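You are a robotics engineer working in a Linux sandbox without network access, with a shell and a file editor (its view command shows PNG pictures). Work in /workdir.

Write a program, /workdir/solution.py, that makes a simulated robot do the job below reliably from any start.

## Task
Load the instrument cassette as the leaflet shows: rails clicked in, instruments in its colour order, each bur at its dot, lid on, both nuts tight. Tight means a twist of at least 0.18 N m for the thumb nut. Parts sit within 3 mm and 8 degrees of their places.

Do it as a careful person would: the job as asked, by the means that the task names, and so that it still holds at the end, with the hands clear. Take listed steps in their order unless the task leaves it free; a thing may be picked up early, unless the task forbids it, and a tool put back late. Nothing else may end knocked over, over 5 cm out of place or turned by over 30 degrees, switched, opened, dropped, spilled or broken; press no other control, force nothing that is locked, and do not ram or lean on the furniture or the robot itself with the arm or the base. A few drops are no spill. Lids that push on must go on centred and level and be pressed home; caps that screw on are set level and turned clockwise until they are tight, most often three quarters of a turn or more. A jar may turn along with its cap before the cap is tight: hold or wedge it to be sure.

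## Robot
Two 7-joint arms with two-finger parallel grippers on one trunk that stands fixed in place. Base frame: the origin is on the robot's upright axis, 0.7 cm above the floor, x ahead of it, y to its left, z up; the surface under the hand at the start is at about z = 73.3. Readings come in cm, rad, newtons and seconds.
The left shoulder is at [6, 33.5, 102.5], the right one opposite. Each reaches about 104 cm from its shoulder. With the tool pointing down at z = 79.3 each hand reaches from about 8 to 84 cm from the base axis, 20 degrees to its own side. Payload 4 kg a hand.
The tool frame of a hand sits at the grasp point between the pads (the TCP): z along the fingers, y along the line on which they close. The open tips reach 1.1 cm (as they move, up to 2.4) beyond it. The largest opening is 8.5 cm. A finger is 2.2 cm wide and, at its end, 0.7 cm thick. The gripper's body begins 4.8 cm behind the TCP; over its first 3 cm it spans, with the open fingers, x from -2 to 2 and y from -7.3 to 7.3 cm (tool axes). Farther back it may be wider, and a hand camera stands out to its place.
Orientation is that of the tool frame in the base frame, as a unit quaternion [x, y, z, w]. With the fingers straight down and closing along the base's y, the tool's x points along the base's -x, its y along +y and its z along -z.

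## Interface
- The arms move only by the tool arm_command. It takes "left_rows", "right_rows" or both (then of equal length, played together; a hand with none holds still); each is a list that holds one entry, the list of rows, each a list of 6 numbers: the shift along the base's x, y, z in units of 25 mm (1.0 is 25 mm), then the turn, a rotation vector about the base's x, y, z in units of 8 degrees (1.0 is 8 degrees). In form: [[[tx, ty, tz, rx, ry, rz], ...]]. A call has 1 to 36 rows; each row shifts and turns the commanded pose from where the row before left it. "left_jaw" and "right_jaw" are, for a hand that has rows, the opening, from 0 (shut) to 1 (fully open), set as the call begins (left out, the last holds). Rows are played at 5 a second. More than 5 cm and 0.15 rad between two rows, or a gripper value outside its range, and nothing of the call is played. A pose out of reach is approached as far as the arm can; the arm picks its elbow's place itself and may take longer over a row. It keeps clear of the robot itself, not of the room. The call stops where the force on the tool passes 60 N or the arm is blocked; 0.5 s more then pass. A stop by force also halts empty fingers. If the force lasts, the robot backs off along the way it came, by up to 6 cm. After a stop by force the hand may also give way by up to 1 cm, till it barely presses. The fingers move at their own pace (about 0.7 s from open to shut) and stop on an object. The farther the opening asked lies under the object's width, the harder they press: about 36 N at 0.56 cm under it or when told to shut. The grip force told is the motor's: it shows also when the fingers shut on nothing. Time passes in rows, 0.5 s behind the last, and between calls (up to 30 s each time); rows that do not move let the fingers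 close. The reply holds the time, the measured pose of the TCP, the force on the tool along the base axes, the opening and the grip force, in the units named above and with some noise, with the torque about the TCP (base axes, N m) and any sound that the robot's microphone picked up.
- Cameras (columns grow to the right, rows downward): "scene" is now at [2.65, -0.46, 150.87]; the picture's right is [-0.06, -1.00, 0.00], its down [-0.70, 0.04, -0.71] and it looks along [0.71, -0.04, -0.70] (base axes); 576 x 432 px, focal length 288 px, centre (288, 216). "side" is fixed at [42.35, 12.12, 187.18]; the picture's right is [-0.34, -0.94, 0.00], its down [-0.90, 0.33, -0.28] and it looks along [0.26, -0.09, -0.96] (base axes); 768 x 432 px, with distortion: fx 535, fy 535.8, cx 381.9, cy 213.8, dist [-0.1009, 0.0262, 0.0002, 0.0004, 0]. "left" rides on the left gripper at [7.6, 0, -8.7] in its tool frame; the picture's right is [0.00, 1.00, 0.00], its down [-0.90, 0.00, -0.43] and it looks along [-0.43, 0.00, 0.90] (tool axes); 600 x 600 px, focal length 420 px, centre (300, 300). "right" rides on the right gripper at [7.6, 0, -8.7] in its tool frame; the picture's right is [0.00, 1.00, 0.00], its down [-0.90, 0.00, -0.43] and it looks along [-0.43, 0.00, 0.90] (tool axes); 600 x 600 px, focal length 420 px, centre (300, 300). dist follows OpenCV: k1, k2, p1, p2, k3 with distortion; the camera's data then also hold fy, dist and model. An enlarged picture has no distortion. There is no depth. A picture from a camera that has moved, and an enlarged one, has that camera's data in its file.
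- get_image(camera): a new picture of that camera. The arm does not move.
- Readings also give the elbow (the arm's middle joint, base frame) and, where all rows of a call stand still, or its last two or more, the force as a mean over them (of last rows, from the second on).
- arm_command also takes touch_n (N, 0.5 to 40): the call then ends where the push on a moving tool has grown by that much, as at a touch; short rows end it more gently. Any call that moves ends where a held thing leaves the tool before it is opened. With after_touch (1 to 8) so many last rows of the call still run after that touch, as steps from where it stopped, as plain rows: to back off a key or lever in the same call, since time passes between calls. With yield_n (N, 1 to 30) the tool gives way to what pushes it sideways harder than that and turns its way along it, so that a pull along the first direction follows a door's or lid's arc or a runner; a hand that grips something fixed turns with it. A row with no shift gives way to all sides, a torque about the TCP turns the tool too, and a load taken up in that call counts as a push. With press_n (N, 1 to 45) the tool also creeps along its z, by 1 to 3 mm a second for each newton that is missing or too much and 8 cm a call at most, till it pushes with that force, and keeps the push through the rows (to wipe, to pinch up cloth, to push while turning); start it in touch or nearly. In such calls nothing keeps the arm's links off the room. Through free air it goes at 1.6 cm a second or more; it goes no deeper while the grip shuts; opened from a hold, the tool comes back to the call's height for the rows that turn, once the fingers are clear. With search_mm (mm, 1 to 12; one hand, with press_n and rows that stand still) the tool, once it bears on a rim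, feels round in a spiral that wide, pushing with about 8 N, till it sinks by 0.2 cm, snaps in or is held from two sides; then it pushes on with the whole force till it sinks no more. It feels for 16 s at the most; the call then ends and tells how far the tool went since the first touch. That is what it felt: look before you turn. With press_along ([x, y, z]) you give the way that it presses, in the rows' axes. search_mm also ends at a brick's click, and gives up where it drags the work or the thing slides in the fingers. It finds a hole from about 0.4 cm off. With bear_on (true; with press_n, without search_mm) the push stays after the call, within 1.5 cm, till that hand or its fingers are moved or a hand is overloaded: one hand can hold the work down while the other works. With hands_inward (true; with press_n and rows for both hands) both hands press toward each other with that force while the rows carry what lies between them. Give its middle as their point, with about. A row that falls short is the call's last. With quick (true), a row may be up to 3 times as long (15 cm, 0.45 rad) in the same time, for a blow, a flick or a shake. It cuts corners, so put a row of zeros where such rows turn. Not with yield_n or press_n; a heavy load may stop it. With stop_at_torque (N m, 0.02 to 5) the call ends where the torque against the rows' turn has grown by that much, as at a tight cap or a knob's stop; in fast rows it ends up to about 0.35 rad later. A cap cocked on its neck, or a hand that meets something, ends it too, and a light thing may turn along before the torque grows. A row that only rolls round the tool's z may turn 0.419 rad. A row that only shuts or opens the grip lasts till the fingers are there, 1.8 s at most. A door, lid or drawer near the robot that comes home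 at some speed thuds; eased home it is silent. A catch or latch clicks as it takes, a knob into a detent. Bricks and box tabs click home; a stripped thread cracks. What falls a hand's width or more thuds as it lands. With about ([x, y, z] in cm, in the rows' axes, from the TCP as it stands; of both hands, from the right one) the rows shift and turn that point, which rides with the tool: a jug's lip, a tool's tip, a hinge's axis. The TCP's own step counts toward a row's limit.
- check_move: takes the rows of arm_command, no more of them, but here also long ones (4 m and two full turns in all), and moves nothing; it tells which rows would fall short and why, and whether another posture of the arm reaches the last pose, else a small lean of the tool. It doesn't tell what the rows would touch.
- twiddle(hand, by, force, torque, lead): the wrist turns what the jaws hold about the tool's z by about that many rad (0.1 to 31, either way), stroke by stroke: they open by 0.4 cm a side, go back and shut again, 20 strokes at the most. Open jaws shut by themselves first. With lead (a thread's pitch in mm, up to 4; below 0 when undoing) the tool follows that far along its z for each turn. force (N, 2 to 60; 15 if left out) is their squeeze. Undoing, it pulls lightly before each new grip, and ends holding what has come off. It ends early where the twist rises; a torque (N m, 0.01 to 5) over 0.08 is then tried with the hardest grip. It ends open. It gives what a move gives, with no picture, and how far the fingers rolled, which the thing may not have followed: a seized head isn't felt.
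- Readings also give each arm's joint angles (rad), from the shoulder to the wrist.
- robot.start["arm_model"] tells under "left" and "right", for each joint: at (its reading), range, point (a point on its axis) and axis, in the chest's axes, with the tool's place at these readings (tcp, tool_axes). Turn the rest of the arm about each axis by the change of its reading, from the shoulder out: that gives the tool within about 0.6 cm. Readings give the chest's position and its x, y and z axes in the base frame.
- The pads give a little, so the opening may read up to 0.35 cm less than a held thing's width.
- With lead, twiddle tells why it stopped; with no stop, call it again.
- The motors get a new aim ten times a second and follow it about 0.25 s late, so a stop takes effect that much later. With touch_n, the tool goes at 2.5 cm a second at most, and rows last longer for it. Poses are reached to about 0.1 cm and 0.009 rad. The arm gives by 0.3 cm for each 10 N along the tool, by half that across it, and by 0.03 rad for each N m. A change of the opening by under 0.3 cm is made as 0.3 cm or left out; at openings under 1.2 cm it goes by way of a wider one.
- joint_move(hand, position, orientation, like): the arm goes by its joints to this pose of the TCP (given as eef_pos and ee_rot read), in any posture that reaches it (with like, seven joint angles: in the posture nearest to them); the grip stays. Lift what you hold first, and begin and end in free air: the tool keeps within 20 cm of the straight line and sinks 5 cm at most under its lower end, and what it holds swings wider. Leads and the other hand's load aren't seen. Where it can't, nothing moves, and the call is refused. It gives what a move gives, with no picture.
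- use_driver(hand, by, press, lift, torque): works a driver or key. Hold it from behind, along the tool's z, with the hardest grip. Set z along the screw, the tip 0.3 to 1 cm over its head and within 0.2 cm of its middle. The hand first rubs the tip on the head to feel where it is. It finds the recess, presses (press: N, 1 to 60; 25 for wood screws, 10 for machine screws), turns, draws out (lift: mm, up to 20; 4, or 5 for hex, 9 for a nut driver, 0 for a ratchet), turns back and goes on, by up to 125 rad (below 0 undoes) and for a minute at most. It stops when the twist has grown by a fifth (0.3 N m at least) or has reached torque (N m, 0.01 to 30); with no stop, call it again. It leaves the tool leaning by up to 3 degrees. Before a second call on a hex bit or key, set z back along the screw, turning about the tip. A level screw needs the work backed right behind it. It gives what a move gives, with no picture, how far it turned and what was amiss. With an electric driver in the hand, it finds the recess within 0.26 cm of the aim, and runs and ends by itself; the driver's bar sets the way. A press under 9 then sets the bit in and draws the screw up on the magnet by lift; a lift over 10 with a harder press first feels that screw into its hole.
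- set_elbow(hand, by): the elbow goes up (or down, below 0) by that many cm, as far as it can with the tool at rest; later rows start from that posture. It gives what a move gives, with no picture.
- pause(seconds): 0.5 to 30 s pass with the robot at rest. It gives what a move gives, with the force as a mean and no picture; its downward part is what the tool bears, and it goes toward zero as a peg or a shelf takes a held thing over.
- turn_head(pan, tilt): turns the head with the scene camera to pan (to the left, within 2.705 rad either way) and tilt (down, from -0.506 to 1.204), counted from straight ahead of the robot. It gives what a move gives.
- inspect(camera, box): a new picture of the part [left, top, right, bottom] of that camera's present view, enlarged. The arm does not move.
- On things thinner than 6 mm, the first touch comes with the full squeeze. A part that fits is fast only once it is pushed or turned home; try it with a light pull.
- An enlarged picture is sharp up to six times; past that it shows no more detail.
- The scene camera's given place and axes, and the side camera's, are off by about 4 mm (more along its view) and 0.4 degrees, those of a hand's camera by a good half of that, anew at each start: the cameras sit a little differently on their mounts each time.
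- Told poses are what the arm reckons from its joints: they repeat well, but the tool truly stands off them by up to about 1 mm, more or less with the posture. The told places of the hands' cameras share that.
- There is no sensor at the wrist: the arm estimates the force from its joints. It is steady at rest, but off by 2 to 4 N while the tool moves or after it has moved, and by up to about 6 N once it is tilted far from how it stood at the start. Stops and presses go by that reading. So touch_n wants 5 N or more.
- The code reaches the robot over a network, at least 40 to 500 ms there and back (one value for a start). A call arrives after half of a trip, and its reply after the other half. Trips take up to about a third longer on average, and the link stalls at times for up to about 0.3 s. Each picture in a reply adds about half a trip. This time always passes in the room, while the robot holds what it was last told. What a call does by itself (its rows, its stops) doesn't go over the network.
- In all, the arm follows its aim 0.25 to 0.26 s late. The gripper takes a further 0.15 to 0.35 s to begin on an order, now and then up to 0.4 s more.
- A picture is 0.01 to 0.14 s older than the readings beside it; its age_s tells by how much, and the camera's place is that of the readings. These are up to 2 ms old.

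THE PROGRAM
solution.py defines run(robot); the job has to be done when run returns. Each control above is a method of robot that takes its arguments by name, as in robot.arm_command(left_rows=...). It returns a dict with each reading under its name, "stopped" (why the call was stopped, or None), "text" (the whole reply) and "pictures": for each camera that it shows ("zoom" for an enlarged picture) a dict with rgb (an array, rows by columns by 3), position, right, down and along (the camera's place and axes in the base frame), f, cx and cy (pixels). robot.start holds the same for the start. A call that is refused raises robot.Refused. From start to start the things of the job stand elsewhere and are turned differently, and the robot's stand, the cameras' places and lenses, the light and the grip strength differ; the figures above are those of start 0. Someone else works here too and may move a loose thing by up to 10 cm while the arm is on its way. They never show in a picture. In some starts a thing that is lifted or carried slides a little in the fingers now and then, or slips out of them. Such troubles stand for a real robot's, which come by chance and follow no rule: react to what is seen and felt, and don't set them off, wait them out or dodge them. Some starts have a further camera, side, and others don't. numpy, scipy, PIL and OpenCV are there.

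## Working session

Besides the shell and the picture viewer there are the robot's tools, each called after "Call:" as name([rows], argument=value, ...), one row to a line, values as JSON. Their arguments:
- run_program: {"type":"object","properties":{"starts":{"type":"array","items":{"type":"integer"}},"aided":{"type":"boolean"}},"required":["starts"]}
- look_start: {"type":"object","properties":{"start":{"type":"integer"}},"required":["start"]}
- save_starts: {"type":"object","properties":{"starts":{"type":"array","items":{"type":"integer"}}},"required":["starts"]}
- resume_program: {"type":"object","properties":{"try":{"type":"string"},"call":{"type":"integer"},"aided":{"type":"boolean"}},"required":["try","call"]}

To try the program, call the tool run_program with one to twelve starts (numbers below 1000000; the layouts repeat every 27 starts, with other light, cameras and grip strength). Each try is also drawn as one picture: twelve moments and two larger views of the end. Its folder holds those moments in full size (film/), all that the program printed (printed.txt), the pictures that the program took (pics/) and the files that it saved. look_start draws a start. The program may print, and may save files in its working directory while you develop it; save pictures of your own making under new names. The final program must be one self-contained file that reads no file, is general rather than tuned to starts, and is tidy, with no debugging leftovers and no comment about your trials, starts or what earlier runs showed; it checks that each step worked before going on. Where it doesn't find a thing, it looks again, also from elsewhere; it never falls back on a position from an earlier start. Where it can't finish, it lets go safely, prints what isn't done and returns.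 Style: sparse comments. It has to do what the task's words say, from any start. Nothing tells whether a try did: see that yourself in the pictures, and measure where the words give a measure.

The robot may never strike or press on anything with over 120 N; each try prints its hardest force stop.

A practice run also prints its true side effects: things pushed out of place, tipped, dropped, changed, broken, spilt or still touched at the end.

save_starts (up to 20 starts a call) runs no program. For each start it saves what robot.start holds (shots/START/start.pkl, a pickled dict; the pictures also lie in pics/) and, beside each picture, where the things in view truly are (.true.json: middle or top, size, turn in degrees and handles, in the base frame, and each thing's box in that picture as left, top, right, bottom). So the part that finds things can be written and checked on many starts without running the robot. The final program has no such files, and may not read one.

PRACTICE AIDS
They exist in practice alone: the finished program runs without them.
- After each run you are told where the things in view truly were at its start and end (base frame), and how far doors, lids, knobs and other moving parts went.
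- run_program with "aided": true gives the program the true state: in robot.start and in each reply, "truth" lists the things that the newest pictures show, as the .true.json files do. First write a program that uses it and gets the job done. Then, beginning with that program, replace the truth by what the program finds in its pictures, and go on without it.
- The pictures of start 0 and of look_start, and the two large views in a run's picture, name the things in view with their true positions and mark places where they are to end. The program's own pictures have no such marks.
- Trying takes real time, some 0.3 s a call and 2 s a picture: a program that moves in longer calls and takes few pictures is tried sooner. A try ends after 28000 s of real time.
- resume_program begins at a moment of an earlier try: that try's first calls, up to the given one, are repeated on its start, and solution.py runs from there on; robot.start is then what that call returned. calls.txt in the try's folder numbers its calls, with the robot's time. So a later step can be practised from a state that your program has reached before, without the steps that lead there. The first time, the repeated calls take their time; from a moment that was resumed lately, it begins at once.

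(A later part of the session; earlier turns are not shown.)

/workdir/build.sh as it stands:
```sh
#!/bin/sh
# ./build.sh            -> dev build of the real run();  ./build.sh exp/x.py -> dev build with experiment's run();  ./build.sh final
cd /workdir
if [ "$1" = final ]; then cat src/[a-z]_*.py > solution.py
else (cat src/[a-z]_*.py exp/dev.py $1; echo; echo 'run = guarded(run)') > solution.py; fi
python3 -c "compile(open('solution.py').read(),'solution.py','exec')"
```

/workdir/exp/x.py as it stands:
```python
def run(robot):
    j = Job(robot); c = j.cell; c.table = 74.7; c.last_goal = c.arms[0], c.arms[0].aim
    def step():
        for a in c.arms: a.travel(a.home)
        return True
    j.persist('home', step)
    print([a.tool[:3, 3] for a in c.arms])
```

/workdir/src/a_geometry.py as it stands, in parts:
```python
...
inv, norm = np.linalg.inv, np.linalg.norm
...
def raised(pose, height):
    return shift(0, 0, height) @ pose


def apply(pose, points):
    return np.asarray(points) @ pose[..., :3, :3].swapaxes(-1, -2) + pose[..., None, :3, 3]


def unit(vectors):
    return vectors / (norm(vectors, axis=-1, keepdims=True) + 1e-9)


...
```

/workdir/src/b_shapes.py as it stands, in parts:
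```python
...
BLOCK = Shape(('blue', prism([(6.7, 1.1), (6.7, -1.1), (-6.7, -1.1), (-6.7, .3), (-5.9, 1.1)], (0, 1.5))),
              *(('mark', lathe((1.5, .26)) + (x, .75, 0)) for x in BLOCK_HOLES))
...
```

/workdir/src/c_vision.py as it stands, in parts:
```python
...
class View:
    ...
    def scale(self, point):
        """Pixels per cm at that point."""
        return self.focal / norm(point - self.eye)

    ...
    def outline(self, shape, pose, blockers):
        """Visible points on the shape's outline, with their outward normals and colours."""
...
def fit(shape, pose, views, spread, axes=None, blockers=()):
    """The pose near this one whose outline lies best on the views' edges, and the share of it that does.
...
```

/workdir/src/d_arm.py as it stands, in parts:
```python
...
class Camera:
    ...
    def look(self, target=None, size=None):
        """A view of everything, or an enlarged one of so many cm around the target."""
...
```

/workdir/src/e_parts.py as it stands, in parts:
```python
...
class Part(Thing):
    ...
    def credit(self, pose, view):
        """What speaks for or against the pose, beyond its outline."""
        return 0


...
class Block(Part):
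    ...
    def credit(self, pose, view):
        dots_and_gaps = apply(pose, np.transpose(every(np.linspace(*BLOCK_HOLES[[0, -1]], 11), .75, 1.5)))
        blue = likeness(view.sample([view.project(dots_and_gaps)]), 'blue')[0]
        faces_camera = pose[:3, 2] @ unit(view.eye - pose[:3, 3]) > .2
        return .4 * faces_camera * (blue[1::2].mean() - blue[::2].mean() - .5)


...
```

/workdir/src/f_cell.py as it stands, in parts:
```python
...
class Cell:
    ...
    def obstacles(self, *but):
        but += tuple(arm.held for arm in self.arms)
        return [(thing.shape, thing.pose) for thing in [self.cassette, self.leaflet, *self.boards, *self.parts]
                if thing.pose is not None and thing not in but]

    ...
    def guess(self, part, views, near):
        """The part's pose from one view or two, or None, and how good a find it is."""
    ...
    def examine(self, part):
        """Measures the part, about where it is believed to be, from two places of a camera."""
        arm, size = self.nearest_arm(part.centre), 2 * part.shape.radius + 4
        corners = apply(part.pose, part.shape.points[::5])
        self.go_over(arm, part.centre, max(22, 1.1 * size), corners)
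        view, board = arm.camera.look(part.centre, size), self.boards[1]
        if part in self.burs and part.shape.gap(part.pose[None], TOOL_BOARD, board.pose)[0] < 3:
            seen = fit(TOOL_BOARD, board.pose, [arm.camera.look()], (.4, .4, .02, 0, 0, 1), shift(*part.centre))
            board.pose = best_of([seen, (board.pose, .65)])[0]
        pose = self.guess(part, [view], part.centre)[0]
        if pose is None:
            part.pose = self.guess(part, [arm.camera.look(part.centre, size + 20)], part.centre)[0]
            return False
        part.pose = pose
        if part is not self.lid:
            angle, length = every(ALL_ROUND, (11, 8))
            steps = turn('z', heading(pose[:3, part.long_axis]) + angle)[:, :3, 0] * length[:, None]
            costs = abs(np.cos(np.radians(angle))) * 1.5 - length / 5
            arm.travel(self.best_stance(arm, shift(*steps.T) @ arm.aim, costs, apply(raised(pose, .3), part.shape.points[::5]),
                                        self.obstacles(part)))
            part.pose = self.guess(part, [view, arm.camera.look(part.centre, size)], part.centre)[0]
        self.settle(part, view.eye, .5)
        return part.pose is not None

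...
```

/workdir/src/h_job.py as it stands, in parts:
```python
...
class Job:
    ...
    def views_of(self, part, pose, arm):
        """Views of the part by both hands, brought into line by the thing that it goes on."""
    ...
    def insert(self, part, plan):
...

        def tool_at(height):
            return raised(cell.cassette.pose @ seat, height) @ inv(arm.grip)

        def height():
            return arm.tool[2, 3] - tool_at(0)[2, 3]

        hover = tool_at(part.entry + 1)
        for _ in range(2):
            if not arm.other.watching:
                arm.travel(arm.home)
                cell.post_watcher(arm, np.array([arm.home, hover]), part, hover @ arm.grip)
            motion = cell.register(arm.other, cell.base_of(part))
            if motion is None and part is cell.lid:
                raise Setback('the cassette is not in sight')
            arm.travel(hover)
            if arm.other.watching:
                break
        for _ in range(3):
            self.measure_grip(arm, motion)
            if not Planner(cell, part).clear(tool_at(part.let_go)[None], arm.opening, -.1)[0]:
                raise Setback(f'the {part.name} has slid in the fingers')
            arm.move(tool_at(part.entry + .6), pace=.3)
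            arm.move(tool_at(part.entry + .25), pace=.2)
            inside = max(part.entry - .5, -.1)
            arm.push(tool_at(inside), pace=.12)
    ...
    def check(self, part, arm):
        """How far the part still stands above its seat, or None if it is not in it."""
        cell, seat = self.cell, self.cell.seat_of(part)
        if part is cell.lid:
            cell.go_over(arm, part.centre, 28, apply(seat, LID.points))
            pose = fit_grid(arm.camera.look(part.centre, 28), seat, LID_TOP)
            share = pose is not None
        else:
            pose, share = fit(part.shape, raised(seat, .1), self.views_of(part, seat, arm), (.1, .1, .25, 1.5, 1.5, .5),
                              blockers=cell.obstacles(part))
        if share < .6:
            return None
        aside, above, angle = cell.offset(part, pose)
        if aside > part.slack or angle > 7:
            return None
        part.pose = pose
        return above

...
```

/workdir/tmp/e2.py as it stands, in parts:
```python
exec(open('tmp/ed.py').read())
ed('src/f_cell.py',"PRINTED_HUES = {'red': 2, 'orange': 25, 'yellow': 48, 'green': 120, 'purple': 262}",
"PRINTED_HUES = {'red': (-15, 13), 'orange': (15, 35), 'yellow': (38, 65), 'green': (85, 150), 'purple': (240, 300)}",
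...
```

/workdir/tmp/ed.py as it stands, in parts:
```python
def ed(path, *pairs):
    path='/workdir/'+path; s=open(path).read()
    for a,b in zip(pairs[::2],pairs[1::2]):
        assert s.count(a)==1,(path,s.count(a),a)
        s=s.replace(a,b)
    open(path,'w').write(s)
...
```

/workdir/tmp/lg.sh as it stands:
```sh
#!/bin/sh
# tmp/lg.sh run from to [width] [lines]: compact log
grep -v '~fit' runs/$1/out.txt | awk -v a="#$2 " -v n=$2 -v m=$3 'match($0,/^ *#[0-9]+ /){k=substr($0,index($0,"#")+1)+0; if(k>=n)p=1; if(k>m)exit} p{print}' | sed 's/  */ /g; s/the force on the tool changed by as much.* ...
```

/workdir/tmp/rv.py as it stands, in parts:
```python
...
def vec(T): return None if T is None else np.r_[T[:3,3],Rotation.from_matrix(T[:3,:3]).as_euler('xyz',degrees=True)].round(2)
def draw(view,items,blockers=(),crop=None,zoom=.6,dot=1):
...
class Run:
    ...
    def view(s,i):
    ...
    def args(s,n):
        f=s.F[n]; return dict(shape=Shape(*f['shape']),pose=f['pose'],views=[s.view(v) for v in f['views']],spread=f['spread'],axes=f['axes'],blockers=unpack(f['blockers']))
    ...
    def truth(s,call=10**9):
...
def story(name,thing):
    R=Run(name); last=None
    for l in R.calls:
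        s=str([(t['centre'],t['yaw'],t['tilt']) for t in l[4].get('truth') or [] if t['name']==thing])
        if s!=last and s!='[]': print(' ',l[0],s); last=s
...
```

```bash
cd /workdir && cat > tmp/t2.py <<'E'
exec(open('tmp/rv.py').read())
for s in (1,3,6,8,2,5):
    n=f'038_start{s}'; R=Run(n); print(n,'block',[(t['centre'],t['tilt']) for t in R.truth()['bur block']], 'nuts',[(t['centre'],t['tilt']) for t in R.truth().get('thumb nut',[])])
    story(n,'groove file')
E
python3 tmp/t2.py | head -40; grep -n 'leant' runs/038_*/out.txt | sed 's/  */ /g' | cut -c1-190 | head -20; python3 tmp/sum.py 038
```

```text
038_start1 block [([66.9, 11.1, 74.5], 0)] nuts []
  3 [([52.0, -20.3, 75.3], -92.0, 0)]
  39 [([53.6, -22.5, 75.3], -91.0, 0)]
038_start3 block [([62.8, -4.2, 76.1], 0)] nuts [([53.4, 17.9, 77.6], 0), ([58.4, 17.9, 77.6], 0)]
  3 [([49.9, -35.3, 76.8], -90.0, 0)]
  39 [([51.5, -36.2, 76.8], -91.0, 0)]
038_start6 block [([62.0, 18.8, 74.3], 0)] nuts [([47.8, 36.8, 75.8], 0), ([52.8, 37.2, 75.8], 0)]
  3 [([50.4, -15.1, 75.0], -87.0, 0)]
  39 [([51.6, -16.0, 75.0], -85.0, 0)]
038_start8 block [([59.0, -10.4, 75.6], 0)] nuts [([52.5, 14.8, 77.1], 0), ([56.6, 3.2, 78.4], 0)]
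  3 [([50.3, -35.8, 76.3], -91.0, 0)]
038_start2 block [([59.6, 2.6, 74.8], 0)] nuts []
  3 [([51.3, -27.5, 75.6], -90.0, 0)]
  41 [([52.5, -28.3, 75.6], -88.0, 0)]
038_start5 block [([68.1, -2.6, 74.9], 0)] nuts []
  3 [([52.6, -27.0, 75.7], -100.0, 0)]
runs/038_start1/out.txt:395: #35 77s r rows=5 [ 44.98 -14.7 80.74] F [-0.4 0.9 0.8] w 3.96 0.0 the right forearm leant on something, up to 12 N
runs/038_start1/out.txt:396: #36 79s r rows=7 [ 44.93 -14.78 87.67] F [-0.9 1.4 1.7] w 3.96 0.0 the right forearm leant on something, up to 12 N
runs/038_start2/out.txt:322: #37 91s r rows=5 [ 43.84 -22.4 81.06] F [-1.4 -3.1 -0.3] w 3.97 0.0 the right forearm leant on something, up to 6 N
runs/038_start2/out.txt:323: #38 94s r rows=7 [ 43.79 -22.37 88.3 ] F [ 0. -3.8 -0.8] w 3.97 0.1 the right forearm leant on something, up to 6 N
runs/038_start6/out.txt:307: #33 70s r rows=6 [37.61 -5.28 80.46] F [-0.9 -2.2 0.7] w 2.2 43.8 the right forearm leant on something, up to 4 N
runs/038_start6/out.txt:309: #35 74s r rows=5 [41. -7.2 80.31] F [-0.5 -2.8 2.3] w 4.09 0.1 the right forearm leant on something, up to 6 N
runs/038_start8/out.txt:942: #254 472s l rows=6 [41.51 13.63 81.79] F [-1.4 2.5 -1. ] w 1.15 37.1 the left wrist leant on something, up to 19 N stops so far: 1 stopped in row 6 (left hand): 
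runs/038_start8/out.txt:995: #273 510s l rows=6 [41.68 13.62 81.93] F [-1. 0.3 -2.5] w 1.15 36.3 the left forearm leant on something, up to 6 N stops so far: 1
runs/038_start8/out.txt:996: #274 512s l rows=4 jaw=0.47 [41.64 13.62 81.92] F [-0.4 0.8 -1.8] w 3.97 0.1 the left forearm leant on something, up to 6 N stops so far: 1
runs/038_start8/out.txt:997: #275 513s l rows=5 [44.31 16.34 81.57] F [-3.8 0.4 -2. ] w 3.97 0.1 the left forearm leant on something, up to 11 N stops so far: 1
== 038_start1 655 burB:120[PUT .02 thud] rigR:46[* .04] lid:93[-.00] lefN:308[PUT .58 TIGH tw.39 .05]
== 038_start2 685 burB:100[.02] rigR:55[* .15] lid:91[.02] lefN:337[PUT .60 TIGH tw.23 .07]
== 038_start3 185 burB:94[PUT -.02 CRASH]
== 038_start5 668 burB:151[PUT SEAR thud .04] rigR:39[* .05] lid:87[-.01] lefN:310[PUT .56 TIGH tw.28 .07]
== 038_start6 187 burB:102[-.03 CRASH]
== 038_start8 942 burB:390[PUT !#95 bur block is no longer where it w! PUT PUT PUT PUT .33 PUSH .28 PUSH .32 PUSH .36 PUSH -.01 SET PUT] rigR:40[* .14] lid:85[-.05] lefN:294[PUT .62 TIGH tw.42 .08]
```

```bash
cd /workdir && cat > tmp/t2.py <<'E'
exec(open('tmp/rv.py').read())
story('038_start8','bur block')
E
python3 tmp/t2.py | head -40; grep '< best' runs/038_start8/out.txt | head -8 | cut -c1-200;  tmp/lg.sh 038_start8 80 90 150 20
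```

```text
  3 [([56.5, -53.0, 75.8], 142.0, 9)]
  74 [([35.8, -24.1, 75.1], -151.0, 180)]
  91 [([38.2, -32.4, 75.1], 90.0, 0)]
  96 [([42.0, -27.3, 75.1], 90.0, 0)]
  118 [([38.3, -34.0, 75.1], 90.0, 180)]
  133 [([38.5, -34.1, 75.1], -91.0, 0)]
  148 [([38.1, -33.1, 75.1], 90.0, 180)]
  163 [([38.5, -34.0, 75.1], -90.0, 0)]
  173 [([38.5, -34.1, 76.7], -90.0, 0)]
  175 [([59.0, -10.4, 76.8], -105.0, 0)]
  187 [([59.0, -10.5, 75.6], -105.0, 0)]
  199 [([59.0, -10.4, 75.6], -105.0, 0)]
  < best Plan(right c16.5 w2.2 g<-3.32 0.00 -1.31 |-0.0 -45.0 0.0> t<32.92 -25.79 77.14 |-179.9 44.9 28.9> to<38.39 -29.52 77.18 |180.0 -63.0 90.0>) 0.4s
  < best Plan(right c0.0 w2.2 g<0.00 -0.00 3.13 |180.0 0.0 0.0> t<38.22 -32.41 77.52 |178.7 -0.4 -90.4> to<58.92 -10.47 77.95 |180.0 0.0 75.1>) 0.0s
  < best Plan(right c14.9 w2.2 g<-6.68 0.00 -1.31 |-0.0 45.0 -0.0> t<41.96 -34.79 77.14 |-179.6 -45.0 89.5> to<38.39 -32.60 86.69 |180.0 63.0 -90.0>) 0.7s
  < best Plan(right c14.9 w2.2 g<-6.68 -0.00 -1.31 |-0.0 45.0 -0.0> t<38.49 -27.33 77.17 |177.0 -45.0 -88.3> to<38.39 -32.60 86.69 |180.0 63.0 -90.0>) 0.4s
  < best Plan(right c15.2 w2.2 g<-6.68 -0.00 -1.31 |0.0 -45.0 180.0> t<38.52 -26.69 77.27 |177.0 44.5 87.4> to<38.39 -32.60 86.69 |180.0 -63.0 90.0>) 0.4s
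  < best Plan(right c14.9 w2.2 g<-6.68 0.00 -1.31 |-0.0 45.0 -0.0> t<38.16 -26.44 77.16 |177.5 -45.1 -88.8> to<38.39 -32.60 86.69 |180.0 63.0 -90.0>) 0.6s
  < best Plan(right c0.0 w2.2 g<-0.00 0.00 3.13 |180.0 0.0 0.0> t<38.47 -33.95 77.48 |-178.9 0.1 89.6> to<58.96 -10.46 77.96 |180.0 0.0 75.1>) 0.0s
  < best Plan(left c2.2 w3.5 g<-0.00 -1.93 2.57 |180.0 -45.0 90.0> t<41.75 12.77 76.97 |179.8 42.5 36.4> to<51.23 -10.16 77.40 |-180.0 -45.0 -105.0>) 0.0s
 #81 144s r rows=5 jaw=0.38 [ 32.8 -25.75 78.52] F [-3.9 -1.1 0.7] w 3.17 0.1
 #82 146s r rows=7 touch_n=8 [ 32.83 -25.81 76.91] F [-3.4 -0.2 -0.3] w 3.17 0.0
 #83 148s r rows=4 jaw=0.00 [ 32.86 -25.8 76.94] F [-3.6 0.7 0.9] w 2.21 37.1
 #84 150s r rows=6 [ 32.81 -25.88 78.5 ] F [-3.3 -0.4 -0.5] w 2.21 37.0
 > put_down right
 #85 156s r rows=25 [ 38.35 -29.41 78.74] F [-0.6 1.4 -2.9] w 2.21 36.7
 #86 158s r rows=7 touch_n=8 [ 38.37 -29.44 77.11] F [-1.5 1.3 -1.1] w 2.21 36.7
 #87 159s r rows=3 jaw=0.31 [ 38.37 -29.44 76.98] F [-2.3 0.9 -2.5] w 2.69 0.0
 #88 161s r rows=6 [ 38.39 -29.47 78.97] F [-3.5 1.1 -1.8] w 2.69 0.1
 #89 163s r rows=6 [ 38.36 -29.48 84.33] F [-2.6 0. -2.2] w 2.69 0.1
 < load False 41.0s
 > load bur block
 > examine bur block
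 #90 166s r rows=11 jaw=1.00 [ 41.1 -33.2 92.62] F [-3.3 -0.9 -1. ] w 8.51 0.1
 > offset bur block
 < offset [27.39,12.14,167.84] 0.0s
```

```bash
cd /workdir && cat > tmp/t2.py <<'E'
exec(open('tmp/rv.py').read())
R=Run('038_start8'); B=Block()
groups={}
for n,f in enumerate(R.F):
    if 'shape' in f and f['shape'][0][0]=='blue' and len(f['shape'])==7 and 90<f['call']<250:
        groups.setdefault((f['call'],tuple(v['id'] for v in f['views'])),[]).append(n)
for (call,ids),ns in groups.items():
    views=[R.view(v) for v in R.F[ns[0]]['views']]
    res=sorted([(R.F[n]['out'][1],np.mean([B.credit(R.F[n]['out'][0],v) for v in views]),vec(R.F[n]['out'][0]),n) for n in ns],key=lambda r:-r[0]-r[1])
    print(call,ids,' | '.join('f%d %.2f%+.2f z%.2f r%d y%d'%(r[3],r[0],r[1],r[2][2],r[2][3],r[2][5]) for r in res[:5]))
E
python3 tmp/t2.py | head -40
```

```text
91 (38,) f374 0.99+0.20 z74.35 r0 y-90 | f379 0.92+0.00 z75.96 r178 y89 | f378 0.91+0.00 z75.98 r178 y-90 | f377 0.62+0.00 z75.99 r90 y89 | f376 0.60+0.00 z76.09 r89 y-90
93 (38, 39) f390 1.00+0.20 z74.25 r-1 y-90 | f382 1.00+0.20 z74.27 r0 y-90 | f386 0.91+0.00 z75.76 r177 y-90 | f394 0.91+0.00 z75.75 r178 y-90 | f387 0.90+0.00 z75.73 r-179 y89
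96 (40,) f398 0.05-0.20 z74.39 r-1 y-90
103 (42,) f405 0.81+0.00 z76.54 r177 y89 | f403 0.81+0.00 z76.30 r104 y89 | f406 0.80+0.00 z76.29 r-104 y-90 | f404 0.79+0.00 z76.71 r-175 y-90 | f407 0.79-0.20 z76.20 r-75 y89
105 (42, 43) f421 0.82+0.00 z75.76 r-179 y89 | f413 0.78+0.00 z75.81 r-179 y89 | f420 0.76+0.00 z75.78 r179 y-90 | f412 0.75+0.00 z75.78 r179 y-90 | f415 0.62+0.00 z76.04 r-102 y89
107 (44,) f424 0.82+0.00 z75.84 r-179 y89
118 (45,) f429 0.84+0.00 z76.11 r-179 y-90 | f428 0.83+0.00 z76.52 r108 y89 | f431 0.83+0.00 z76.44 r-109 y-90 | f430 0.83+0.00 z76.08 r-179 y89 | f432 0.76-0.13 z75.68 r-70 y89
120 (45, 46) f437 1.00+0.00 z75.71 r177 y-90 | f435 0.83+0.00 z75.37 r107 y-90 | f445 0.81+0.00 z75.74 r177 y-90 | f446 0.81+0.00 z75.75 r-178 y89 | f438 0.79+0.00 z75.71 r-177 y89
122 (47,) f449 0.98+0.00 z75.79 r177 y-90
133 (48,) f454 0.88+0.00 z76.18 r179 y-90 | f456 0.85+0.00 z76.43 r-109 y-90 | f455 0.84+0.00 z76.40 r179 y89 | f452 0.74+0.00 z76.16 r72 y-90 | f450 0.69-0.13 z74.81 r2 y-90
135 (48, 49) f462 0.85+0.00 z75.79 r-177 y-90 | f463 0.83+0.00 z75.85 r178 y89 | f471 0.83+0.00 z75.82 r177 y89 | f470 0.82+0.00 z75.87 r-177 y-90 | f461 0.78+0.00 z75.38 r110 y89
137 (50,) f474 0.85+0.00 z75.89 r-177 y-90
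148 (51,) f480 1.00+0.00 z75.87 r179 y-90 | f482 0.94+0.00 z75.10 r-114 y-90 | f479 0.93+0.00 z75.94 r179 y89 | f477 0.60+0.00 z75.63 r89 y89 | f478 0.56+0.00 z75.01 r90 y-90
150 (51, 52) f496 1.00+0.00 z75.66 r178 y-90 | f488 1.00+0.00 z75.66 r177 y-90 | f486 0.91+0.00 z75.27 r108 y-91 | f487 0.91+0.00 z75.68 r-177 y89 | f494 0.90+0.00 z75.24 r108 y-90
152 (53,) f499 0.93+0.00 z75.86 r178 y-90
163 (54,) f501 0.99+0.20 z74.39 r-1 y89 | f505 0.98+0.00 z76.31 r-178 y89 | f503 0.98+0.00 z76.55 r111 y89 | f504 0.94+0.00 z76.25 r179 y-90 | f507 0.65+0.00 z76.02 r-87 y89
165 (54, 55) f509 1.00+0.20 z74.30 r1 y89 | f517 0.99+0.20 z74.28 r1 y89 | f521 0.94+0.00 z75.77 r-177 y89 | f513 0.93+0.00 z75.75 r-178 y89 | f512 0.93+0.00 z75.80 r179 y-90
168 (56,) f524 1.00+0.20 z74.33 r1 y89
178 (59, 61) f528 0.91+0.16 z76.12 r3 y75
190 (63, 65) f531 0.79-0.03 z75.15 r0 y75
202 (67, 69) f534 0.78-0.12 z75.12 r0 y75
214 (71, 73) f537 0.79-0.12 z75.12 r-1 y74
226 (75, 77) f540 0.79-0.12 z75.13 r0 y74
236 (78,) f541 0.99+0.20 z74.83 r0 y75 | f542 0.99+0.20 z74.81 r1 y75 | f546 0.93+0.00 z76.34 r178 y75 | f547 0.91+0.00 z76.34 r175 y-104 | f549 0.60+0.00 z76.21 r-91 y-104
239 (78, 79) f550 0.99+0.20 z74.79 r0 y75 | f559 0.99+0.20 z74.77 r0 y75 | f560 0.94+0.20 z74.75 r-3 y75 | f551 0.93+0.20 z74.78 r-4 y75 | f564 0.91+0.00 z76.26 r175 y75
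242 (81,) f570 0.99+0.20 z74.80 r0 y75
```

```bash
cd /workdir && cat > tmp/t2.py <<'E'
exec(open('tmp/rv.py').read())
R=Run('038_start8'); B=Block()
for n in (400,401,408,409,416,417,450,451,458,459,531,534):
    f=R.F[n]; print(n,vec(f['pose']),vec(f['out'][0]),round(f['out'][1],2))
ims=R.ims(401,480)+R.ims(409,480)[1:]+R.ims(451,480)+R.ims(531,480)+R.ims(534,480)[:1]
cv2.imwrite('tmp/o.png',np.vstack([np.hstack(ims[:3]),np.hstack(ims[3:])]))
E
python3 tmp/t2.py | head -40
```

```text
400 [ 41.89 -28.42  75.12   0.     0.   -90.  ] [ 41.88 -28.49  75.01   2.82   0.21 -90.08] 0.62
401 [ 41.89 -28.42  75.12   0.     0.    90.  ] [ 41.89 -28.45  75.04  -4.35   0.19  89.81] 0.66
408 [ 41.89 -28.42  75.12   0.     0.   -90.  ] [ 41.98 -28.48  74.3   -0.54   0.15 -90.16] 0.6
409 [ 41.89 -28.42  75.12   0.     0.    90.  ] [ 41.97 -28.62  74.29   1.36   0.32  89.84] 0.59
416 [ 41.89 -28.42  75.12   0.     0.   -90.  ] [ 41.98 -28.31  74.3   -0.53  -0.26 -90.16] 0.6
417 [ 41.89 -28.42  75.12   0.     0.    90.  ] [ 41.98 -28.4   74.29   0.3    0.01  89.78] 0.6
450 [ 38.51 -33.05  75.12   0.     0.   -90.  ] [ 38.59 -33.1   74.81   2.38   0.22 -90.64] 0.69
451 [ 38.51 -33.05  75.12   0.     0.    90.  ] [ 38.57 -33.08  74.99  -2.85   0.49  89.33] 0.66
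458 [ 38.51 -33.05  75.12   0.     0.   -90.  ] [ 38.54 -33.34  74.36   1.38  -0.05 -90.65] 0.66
459 [ 38.51 -33.05  75.12   0.     0.    90.  ] [ 38.55 -33.12  74.34  -1.3    0.16  89.34] 0.64
531 [ 58.95 -10.46  74.94   0.     0.    75.07] [ 58.94 -10.44  75.15  -0.25  -0.07  75.07] 0.79
534 [ 58.93 -10.46  74.94   0.     0.    75.04] [ 58.99 -10.39  75.12  -0.52  -0.    75.15] 0.78
```

View /workdir/tmp/o.png

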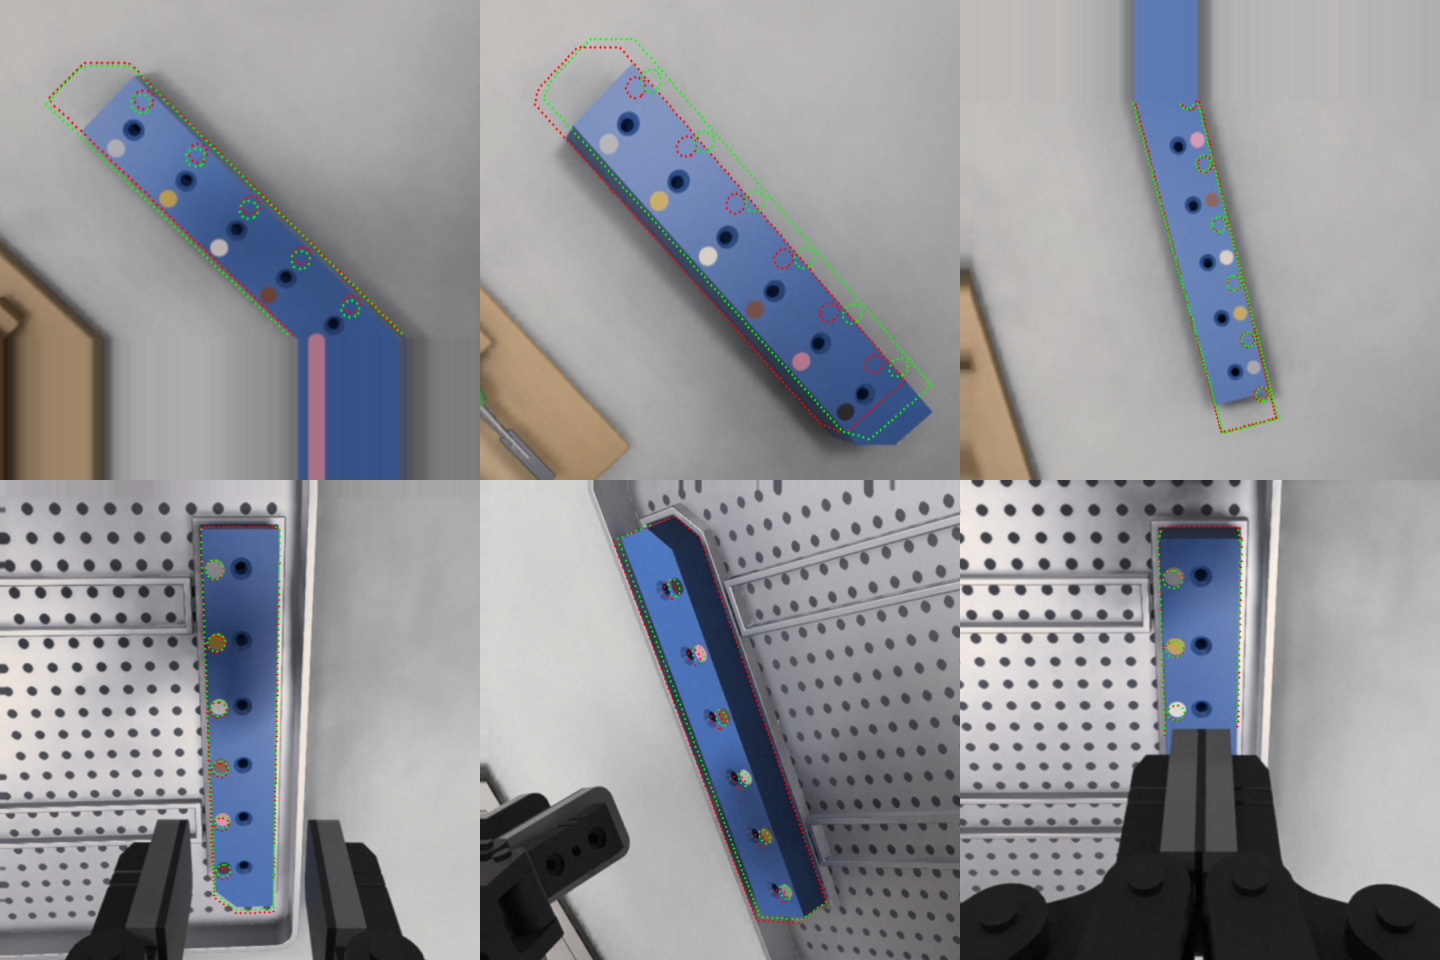

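```bash
cd /workdir && cat > tmp/t2.py <<'E'
exec(open('tmp/rv.py').read())
R=Run('038_start8'); B=Block()
for n in (531,534):
    a=R.args(n)
    for k in range(3):
        p,s=fit(**a); print(n,vec(p),round(s,2))
    b=dict(a); b['spread']=(.1,.1,.01,.2,.2,.5); b['pose']=raised(a['pose'],-.1); p,s=fit(**b); print('forced',vec(p),round(s,2))
    for v in a['views']:
        X,nn,c=v.outline(BLOCK,p,a['blockers']); print(len(X),(c=='mark').sum(), v.scale(p[:3,3]), unit(v.eye-p[:3,3]))
    if n==531: im=draw(a['views'][1],[(BLOCK,p)],a['blockers'],900,.55,0)
cv2.imwrite('tmp/o.png',im)
E
python3 tmp/t2.py | head -40; grep -n 'grid5[23]' runs/038_start8/out.txt | cut -c1-150
```

```text
531 [ 58.97 -10.42  75.12  -1.05  -0.16  75.14] 0.8
531 [ 58.97 -10.44  75.12  -1.05  -0.08  75.1 ] 0.78
531 [ 58.95 -10.44  75.15  -0.67   0.06  74.99] 0.79
forced [ 58.96 -10.45  74.83  -0.     0.02  75.09] 0.99
232 64 35.10019964451931 [0.08 0.38 0.92]
156 53 36.20854172474336 [-0.79  0.01  0.62]
534 [ 59.02 -10.4   75.11  -1.71   0.11  75.06] 0.78
534 [ 58.98 -10.38  75.12  -0.22  -0.01  75.04] 0.79
534 [ 58.98 -10.38  75.13  -0.32   0.01  75.04] 0.78
forced [ 58.97 -10.42  74.83   0.13   0.01  75.04] 0.99
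102 33 35.24908108033846 [0.14 0.5  0.86]
156 53 36.18676455420588 [-0.79  0.01  0.62]
62:     grid53 V7 <67.61 21.93 74.96 |-0.0 -0.0 -5.2> d<-0.03 -0.01 0.29 |-0.0 -0.0 -0.2>
760:     grid525 V57 <53.45 -8.50 74.27 |0.3 0.0 -14.8> d<-0.03 0.07 -0.06 |0.3 0.0 0.2>
764:       grid526 V58 <53.45 -8.58 74.34 |-0.1 0.0 -14.9> d<-0.01 -0.00 0.01 |-0.1 0.0 0.0>
765:       grid527 V60 <53.45 -8.50 74.27 |0.3 0.0 -14.8> d<-0.02 0.08 -0.07 |0.3 0.0 0.1>
779:       grid529 V62 <53.43 -8.57 74.34 |-0.1 0.0 -15.0> d<-0.01 -0.00 -0.01 |-0.1 0.0 -0.0>
780:       grid530 V64 <53.44 -8.50 74.27 |0.3 0.1 -14.8> d<-0.01 0.07 -0.06 |0.3 0.1 0.2>
797:       grid532 V66 <53.42 -8.55 74.35 |-0.1 -0.0 -15.0> d<-0.02 0.02 0.01 |-0.1 -0.0 -0.0>
798:       grid533 V68 <53.44 -8.50 74.27 |0.3 0.1 -14.8> d<0.00 0.05 -0.08 |0.3 0.1 0.2>
815:       grid535 V70 <53.42 -8.59 74.34 |-0.1 0.0 -15.0> d<0.01 -0.04 -0.01 |-0.1 0.0 -0.0>
816:       grid536 V72 <53.44 -8.50 74.28 |0.3 0.1 -14.8> d<-0.01 0.09 -0.06 |0.3 0.1 0.2>
833:       grid538 V74 <53.44 -8.57 74.32 |-0.1 -0.0 -15.0> d<0.01 0.02 -0.02 |-0.1 -0.0 0.0>
834:       grid539 V76 <53.45 -8.50 74.27 |0.3 0.1 -14.8> d<-0.01 0.07 -0.05 |0.3 0.1 0.2>
```

View /workdir/tmp/o.png

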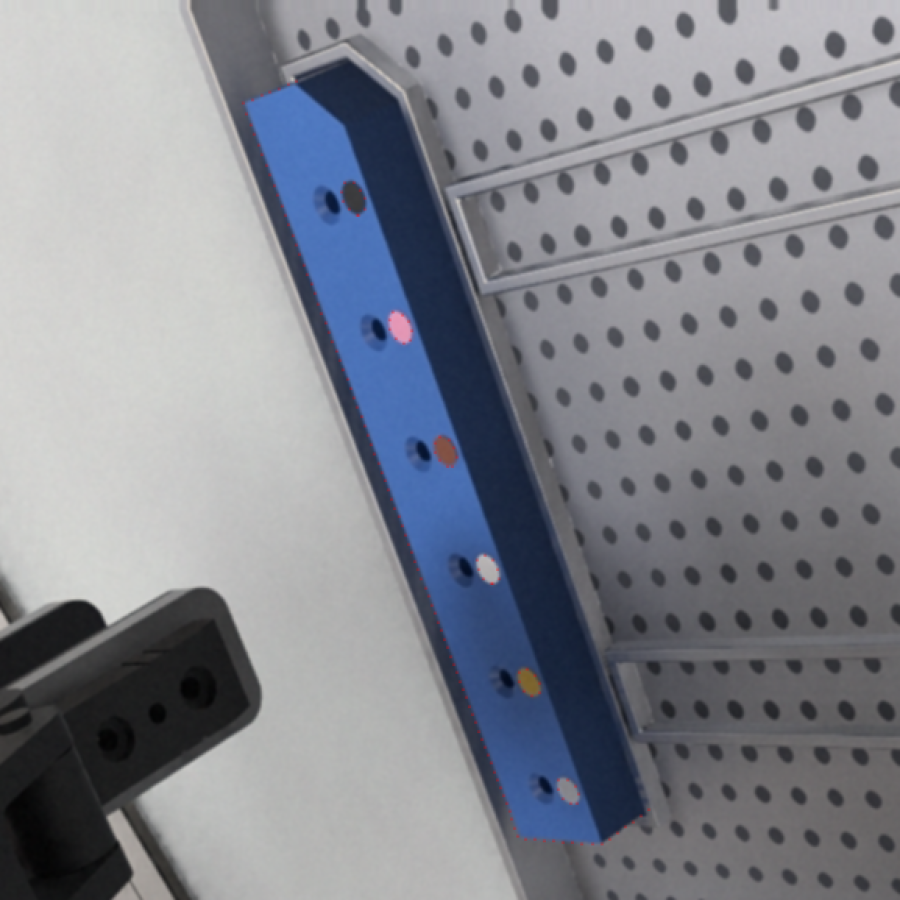

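```bash
cd /workdir && cat > tmp/t2.py <<'E'
exec(open('tmp/rv.py').read())
N=0
for name in sys.argv[1:]:
    R=Run(name)
    for n,f in enumerate(R.F):
        if 'shape' in f and tuple(f['spread'])==(.1,.1,.25,1.5,1.5,.5):
            a=R.args(n); seat=raised(a['pose'],-.1); sh=a['shape']
            p0,s0=fit(**a)
            a['pose']=seat; a['spread']=(.1,.1,.03,.3,.3,.5)
            p1,s1=fit(**a); N+=1
            ab=lambda p:(apply(inv(seat)@p,sh.points)-sh.points)[:,2].max()
            if ab(p0)>.2 or s0<.62 or (s1>s0 and abs(ab(p0)-ab(p1))>.1): print(name[-9:],f['call'],sh.pieces[0][0],len(sh.pieces),'free %.2f s%.2f tight %.2f s%.2f'%(ab(p0),s0,ab(p1),s1),'<<<' if s1>s0 else '')
print(N)
E
(python3 tmp/t2.py $(ls runs | grep -E '^018' | head -7) > tmp/o1.txt &  python3 tmp/t2.py $(ls runs | grep -E '^018' | tail -5) $(ls runs | grep -E '^(037|038)') > tmp/o2.txt; wait); cat tmp/o1.txt tmp/o2.txt | head -90
```

```text
8_start33 584 blue 3 free 0.57 s0.87 tight 0.01 s0.34 
8_start33 652 blue 3 free 0.61 s0.92 tight 0.03 s0.59 
8_start36 557 blue 3 free 0.50 s0.88 tight 0.03 s0.61 
8_start36 646 blue 3 free 0.69 s0.87 tight 0.02 s0.40 
8_start40 108 blue 7 free 0.39 s0.79 tight 0.11 s0.72 
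8_start40 120 blue 7 free 0.37 s0.80 tight 0.06 s0.61 
8_start40 132 blue 7 free 0.40 s0.68 tight 0.07 s0.61 
8_start40 144 blue 7 free 0.34 s0.67 tight 0.05 s0.62 
8_start40 778 green 2 free 0.14 s0.88 tight -0.02 s0.92 <<<
8_start40 860 blue 3 free 0.59 s0.87 tight 0.05 s0.50 
8_start40 928 blue 3 free 0.59 s0.88 tight -0.00 s0.30 
8_start42 50 teal 7 free 0.34 s0.85 tight 0.06 s0.80 
8_start42 78 teal 7 free 0.29 s0.85 tight 0.01 s0.85 
8_start42 558 purple 2 free 0.11 s0.87 tight -0.00 s0.88 <<<
8_start42 570 red 2 free 0.15 s0.90 tight 0.03 s0.95 <<<
8_start42 645 blue 3 free 0.56 s0.84 tight 0.01 s0.42 
8_start42 723 blue 3 free 0.53 s0.92 tight 0.02 s0.53 
8_start43 655 blue 3 free 0.52 s0.91 tight -0.01 s0.35 
8_start43 722 blue 3 free 0.61 s0.91 tight 0.03 s0.36 
165
8_start45 578 blue 3 free 0.53 s0.92 tight 0.01 s0.47 
8_start45 647 blue 3 free 0.63 s0.92 tight 0.03 s0.56 
8_start46 603 blue 3 free 0.61 s0.88 tight 0.01 s0.36 
8_start46 687 blue 3 free 0.39 s0.87 tight 0.01 s0.30 
8_start50 95 teal 7 free 0.27 s0.89 tight 0.01 s0.94 <<<
8_start50 327 gold 2 free 0.06 s0.03 tight -0.00 s0.04 <<<
8_start50 624 blue 3 free 0.63 s0.91 tight 0.02 s0.35 
8_start50 693 blue 3 free 0.60 s0.92 tight 0.05 s0.63 
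8_start52 49 teal 7 free 0.04 s0.53 tight 0.02 s0.52 
8_start52 60 teal 7 free 0.12 s0.33 tight -0.00 s0.30 
8_start55 50 teal 7 free 0.48 s0.82 tight 0.01 s0.82 
8_start55 78 teal 7 free 0.31 s0.73 tight 0.04 s0.76 <<<
8_start55 620 blue 3 free 0.61 s0.89 tight 0.01 s0.33 
8_start55 688 blue 3 free 0.62 s0.80 tight 0.05 s0.48 
37_start1 289 blue 3 free 0.61 s0.92 tight 0.02 s0.42 
37_start3 83 blue 7 free 0.35 s0.73 tight 0.08 s0.69 
37_start3 95 blue 7 free 0.00 s0.24 tight 0.01 s0.24 
37_start3 389 blue 3 free 0.62 s0.91 tight 0.02 s0.39 
37_start6 250 blue 3 free 0.51 s0.93 tight 0.02 s0.49 
37_start8 413 blue 3 free 0.60 s0.86 tight 0.01 s0.45 
38_start1 215 blue 3 free 0.54 s0.88 tight 0.03 s0.50 
38_start2 203 blue 3 free 0.56 s0.90 tight 0.02 s0.40 
38_start5 239 blue 3 free 0.55 s0.89 tight 0.04 s0.56 
38_start8 190 blue 7 free 0.32 s0.79 tight -0.03 s0.99 <<<
38_start8 202 blue 7 free 0.31 s0.77 tight 0.02 s0.99 <<<
38_start8 214 blue 7 free 0.30 s0.80 tight -0.01 s0.99 <<<
38_start8 226 blue 7 free 0.28 s0.78 tight -0.02 s0.99 <<<
38_start8 308 teal 7 free 0.18 s0.76 tight 0.04 s0.80 <<<
38_start8 392 blue 3 free 0.59 s0.90 tight 0.04 s0.47 
160
```

```bash
cd /workdir && cat > tmp/e1.py <<'E'
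exec(open('tmp/ed.py').read())
ed('src/h_job.py',
'''            pose, share = fit(part.shape, raised(seat, .1), self.views_of(part, seat, arm), (.1, .1, .25, 1.5, 1.5, .5),
                              blockers=cell.obstacles(part))
''','''            views, blockers = self.views_of(part, seat, arm), cell.obstacles(part)
            free = fit(part.shape, raised(seat, .1), views, (.1, .1, .25, 1.5, 1.5, .5), blockers=blockers)
            home = fit(part.shape, seat, views, (.1, .1, .03, .3, .3, .5), blockers=blockers)
            pose, share = home if home[1] > free[1] + .1 else free
''')
ed('src/f_cell.py',
'''        view, board = arm.camera.look(part.centre, size), self.boards[1]
        if part in self.burs''','''        board = self.boards[1]
        if part in self.burs''',
'''        pose = self.guess(part, [view], part.centre)[0]
        if pose is None:
            part.pose = self.guess(part, [arm.camera.look(part.centre, size + 20)], part.centre)[0]
            return False
        part.pose = pose
''','''        for _ in range(2):
            expected = part.centre
            view = arm.camera.look(expected, size)
            part.pose = self.guess(part, [view], expected)[0]
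            if part.pose is None:
                part.pose = self.guess(part, [arm.camera.look(expected, size + 20)], expected)[0]
                return False
            if norm((part.centre - expected)[:2]) < 1.5:
                break
''')
E
python3 tmp/e1.py; cat > tmp/t2.py <<'E'
exec(open('tmp/rv.py').read())
story('018_start40','bur block')
E
python3 tmp/t2.py | head
```

```text
  3 [([66.9, -40.2, 74.9], 6.0, 0)]
  91 [([67.0, -40.2, 76.5], 6.0, 0)]
  93 [([63.0, -1.4, 76.1], -113.0, 2)]
  105 [([63.1, -1.3, 74.8], -112.0, 2)]
  117 [([63.1, -1.2, 74.8], -113.0, 2)]
  129 [([63.3, -0.9, 74.8], -113.0, 2)]
  165 [([63.3, -0.9, 76.2], -113.0, 2)]
  167 [([63.9, 0.6, 76.1], -113.0, 1)]
  179 [([63.9, 0.6, 74.6], -113.0, 0)]
  207 [([63.9, 0.5, 74.6], -113.0, 0)]
```

```bash
cd /workdir && cp -r src tmp/src_039 && ./build.sh
```

```text
(no output)
```

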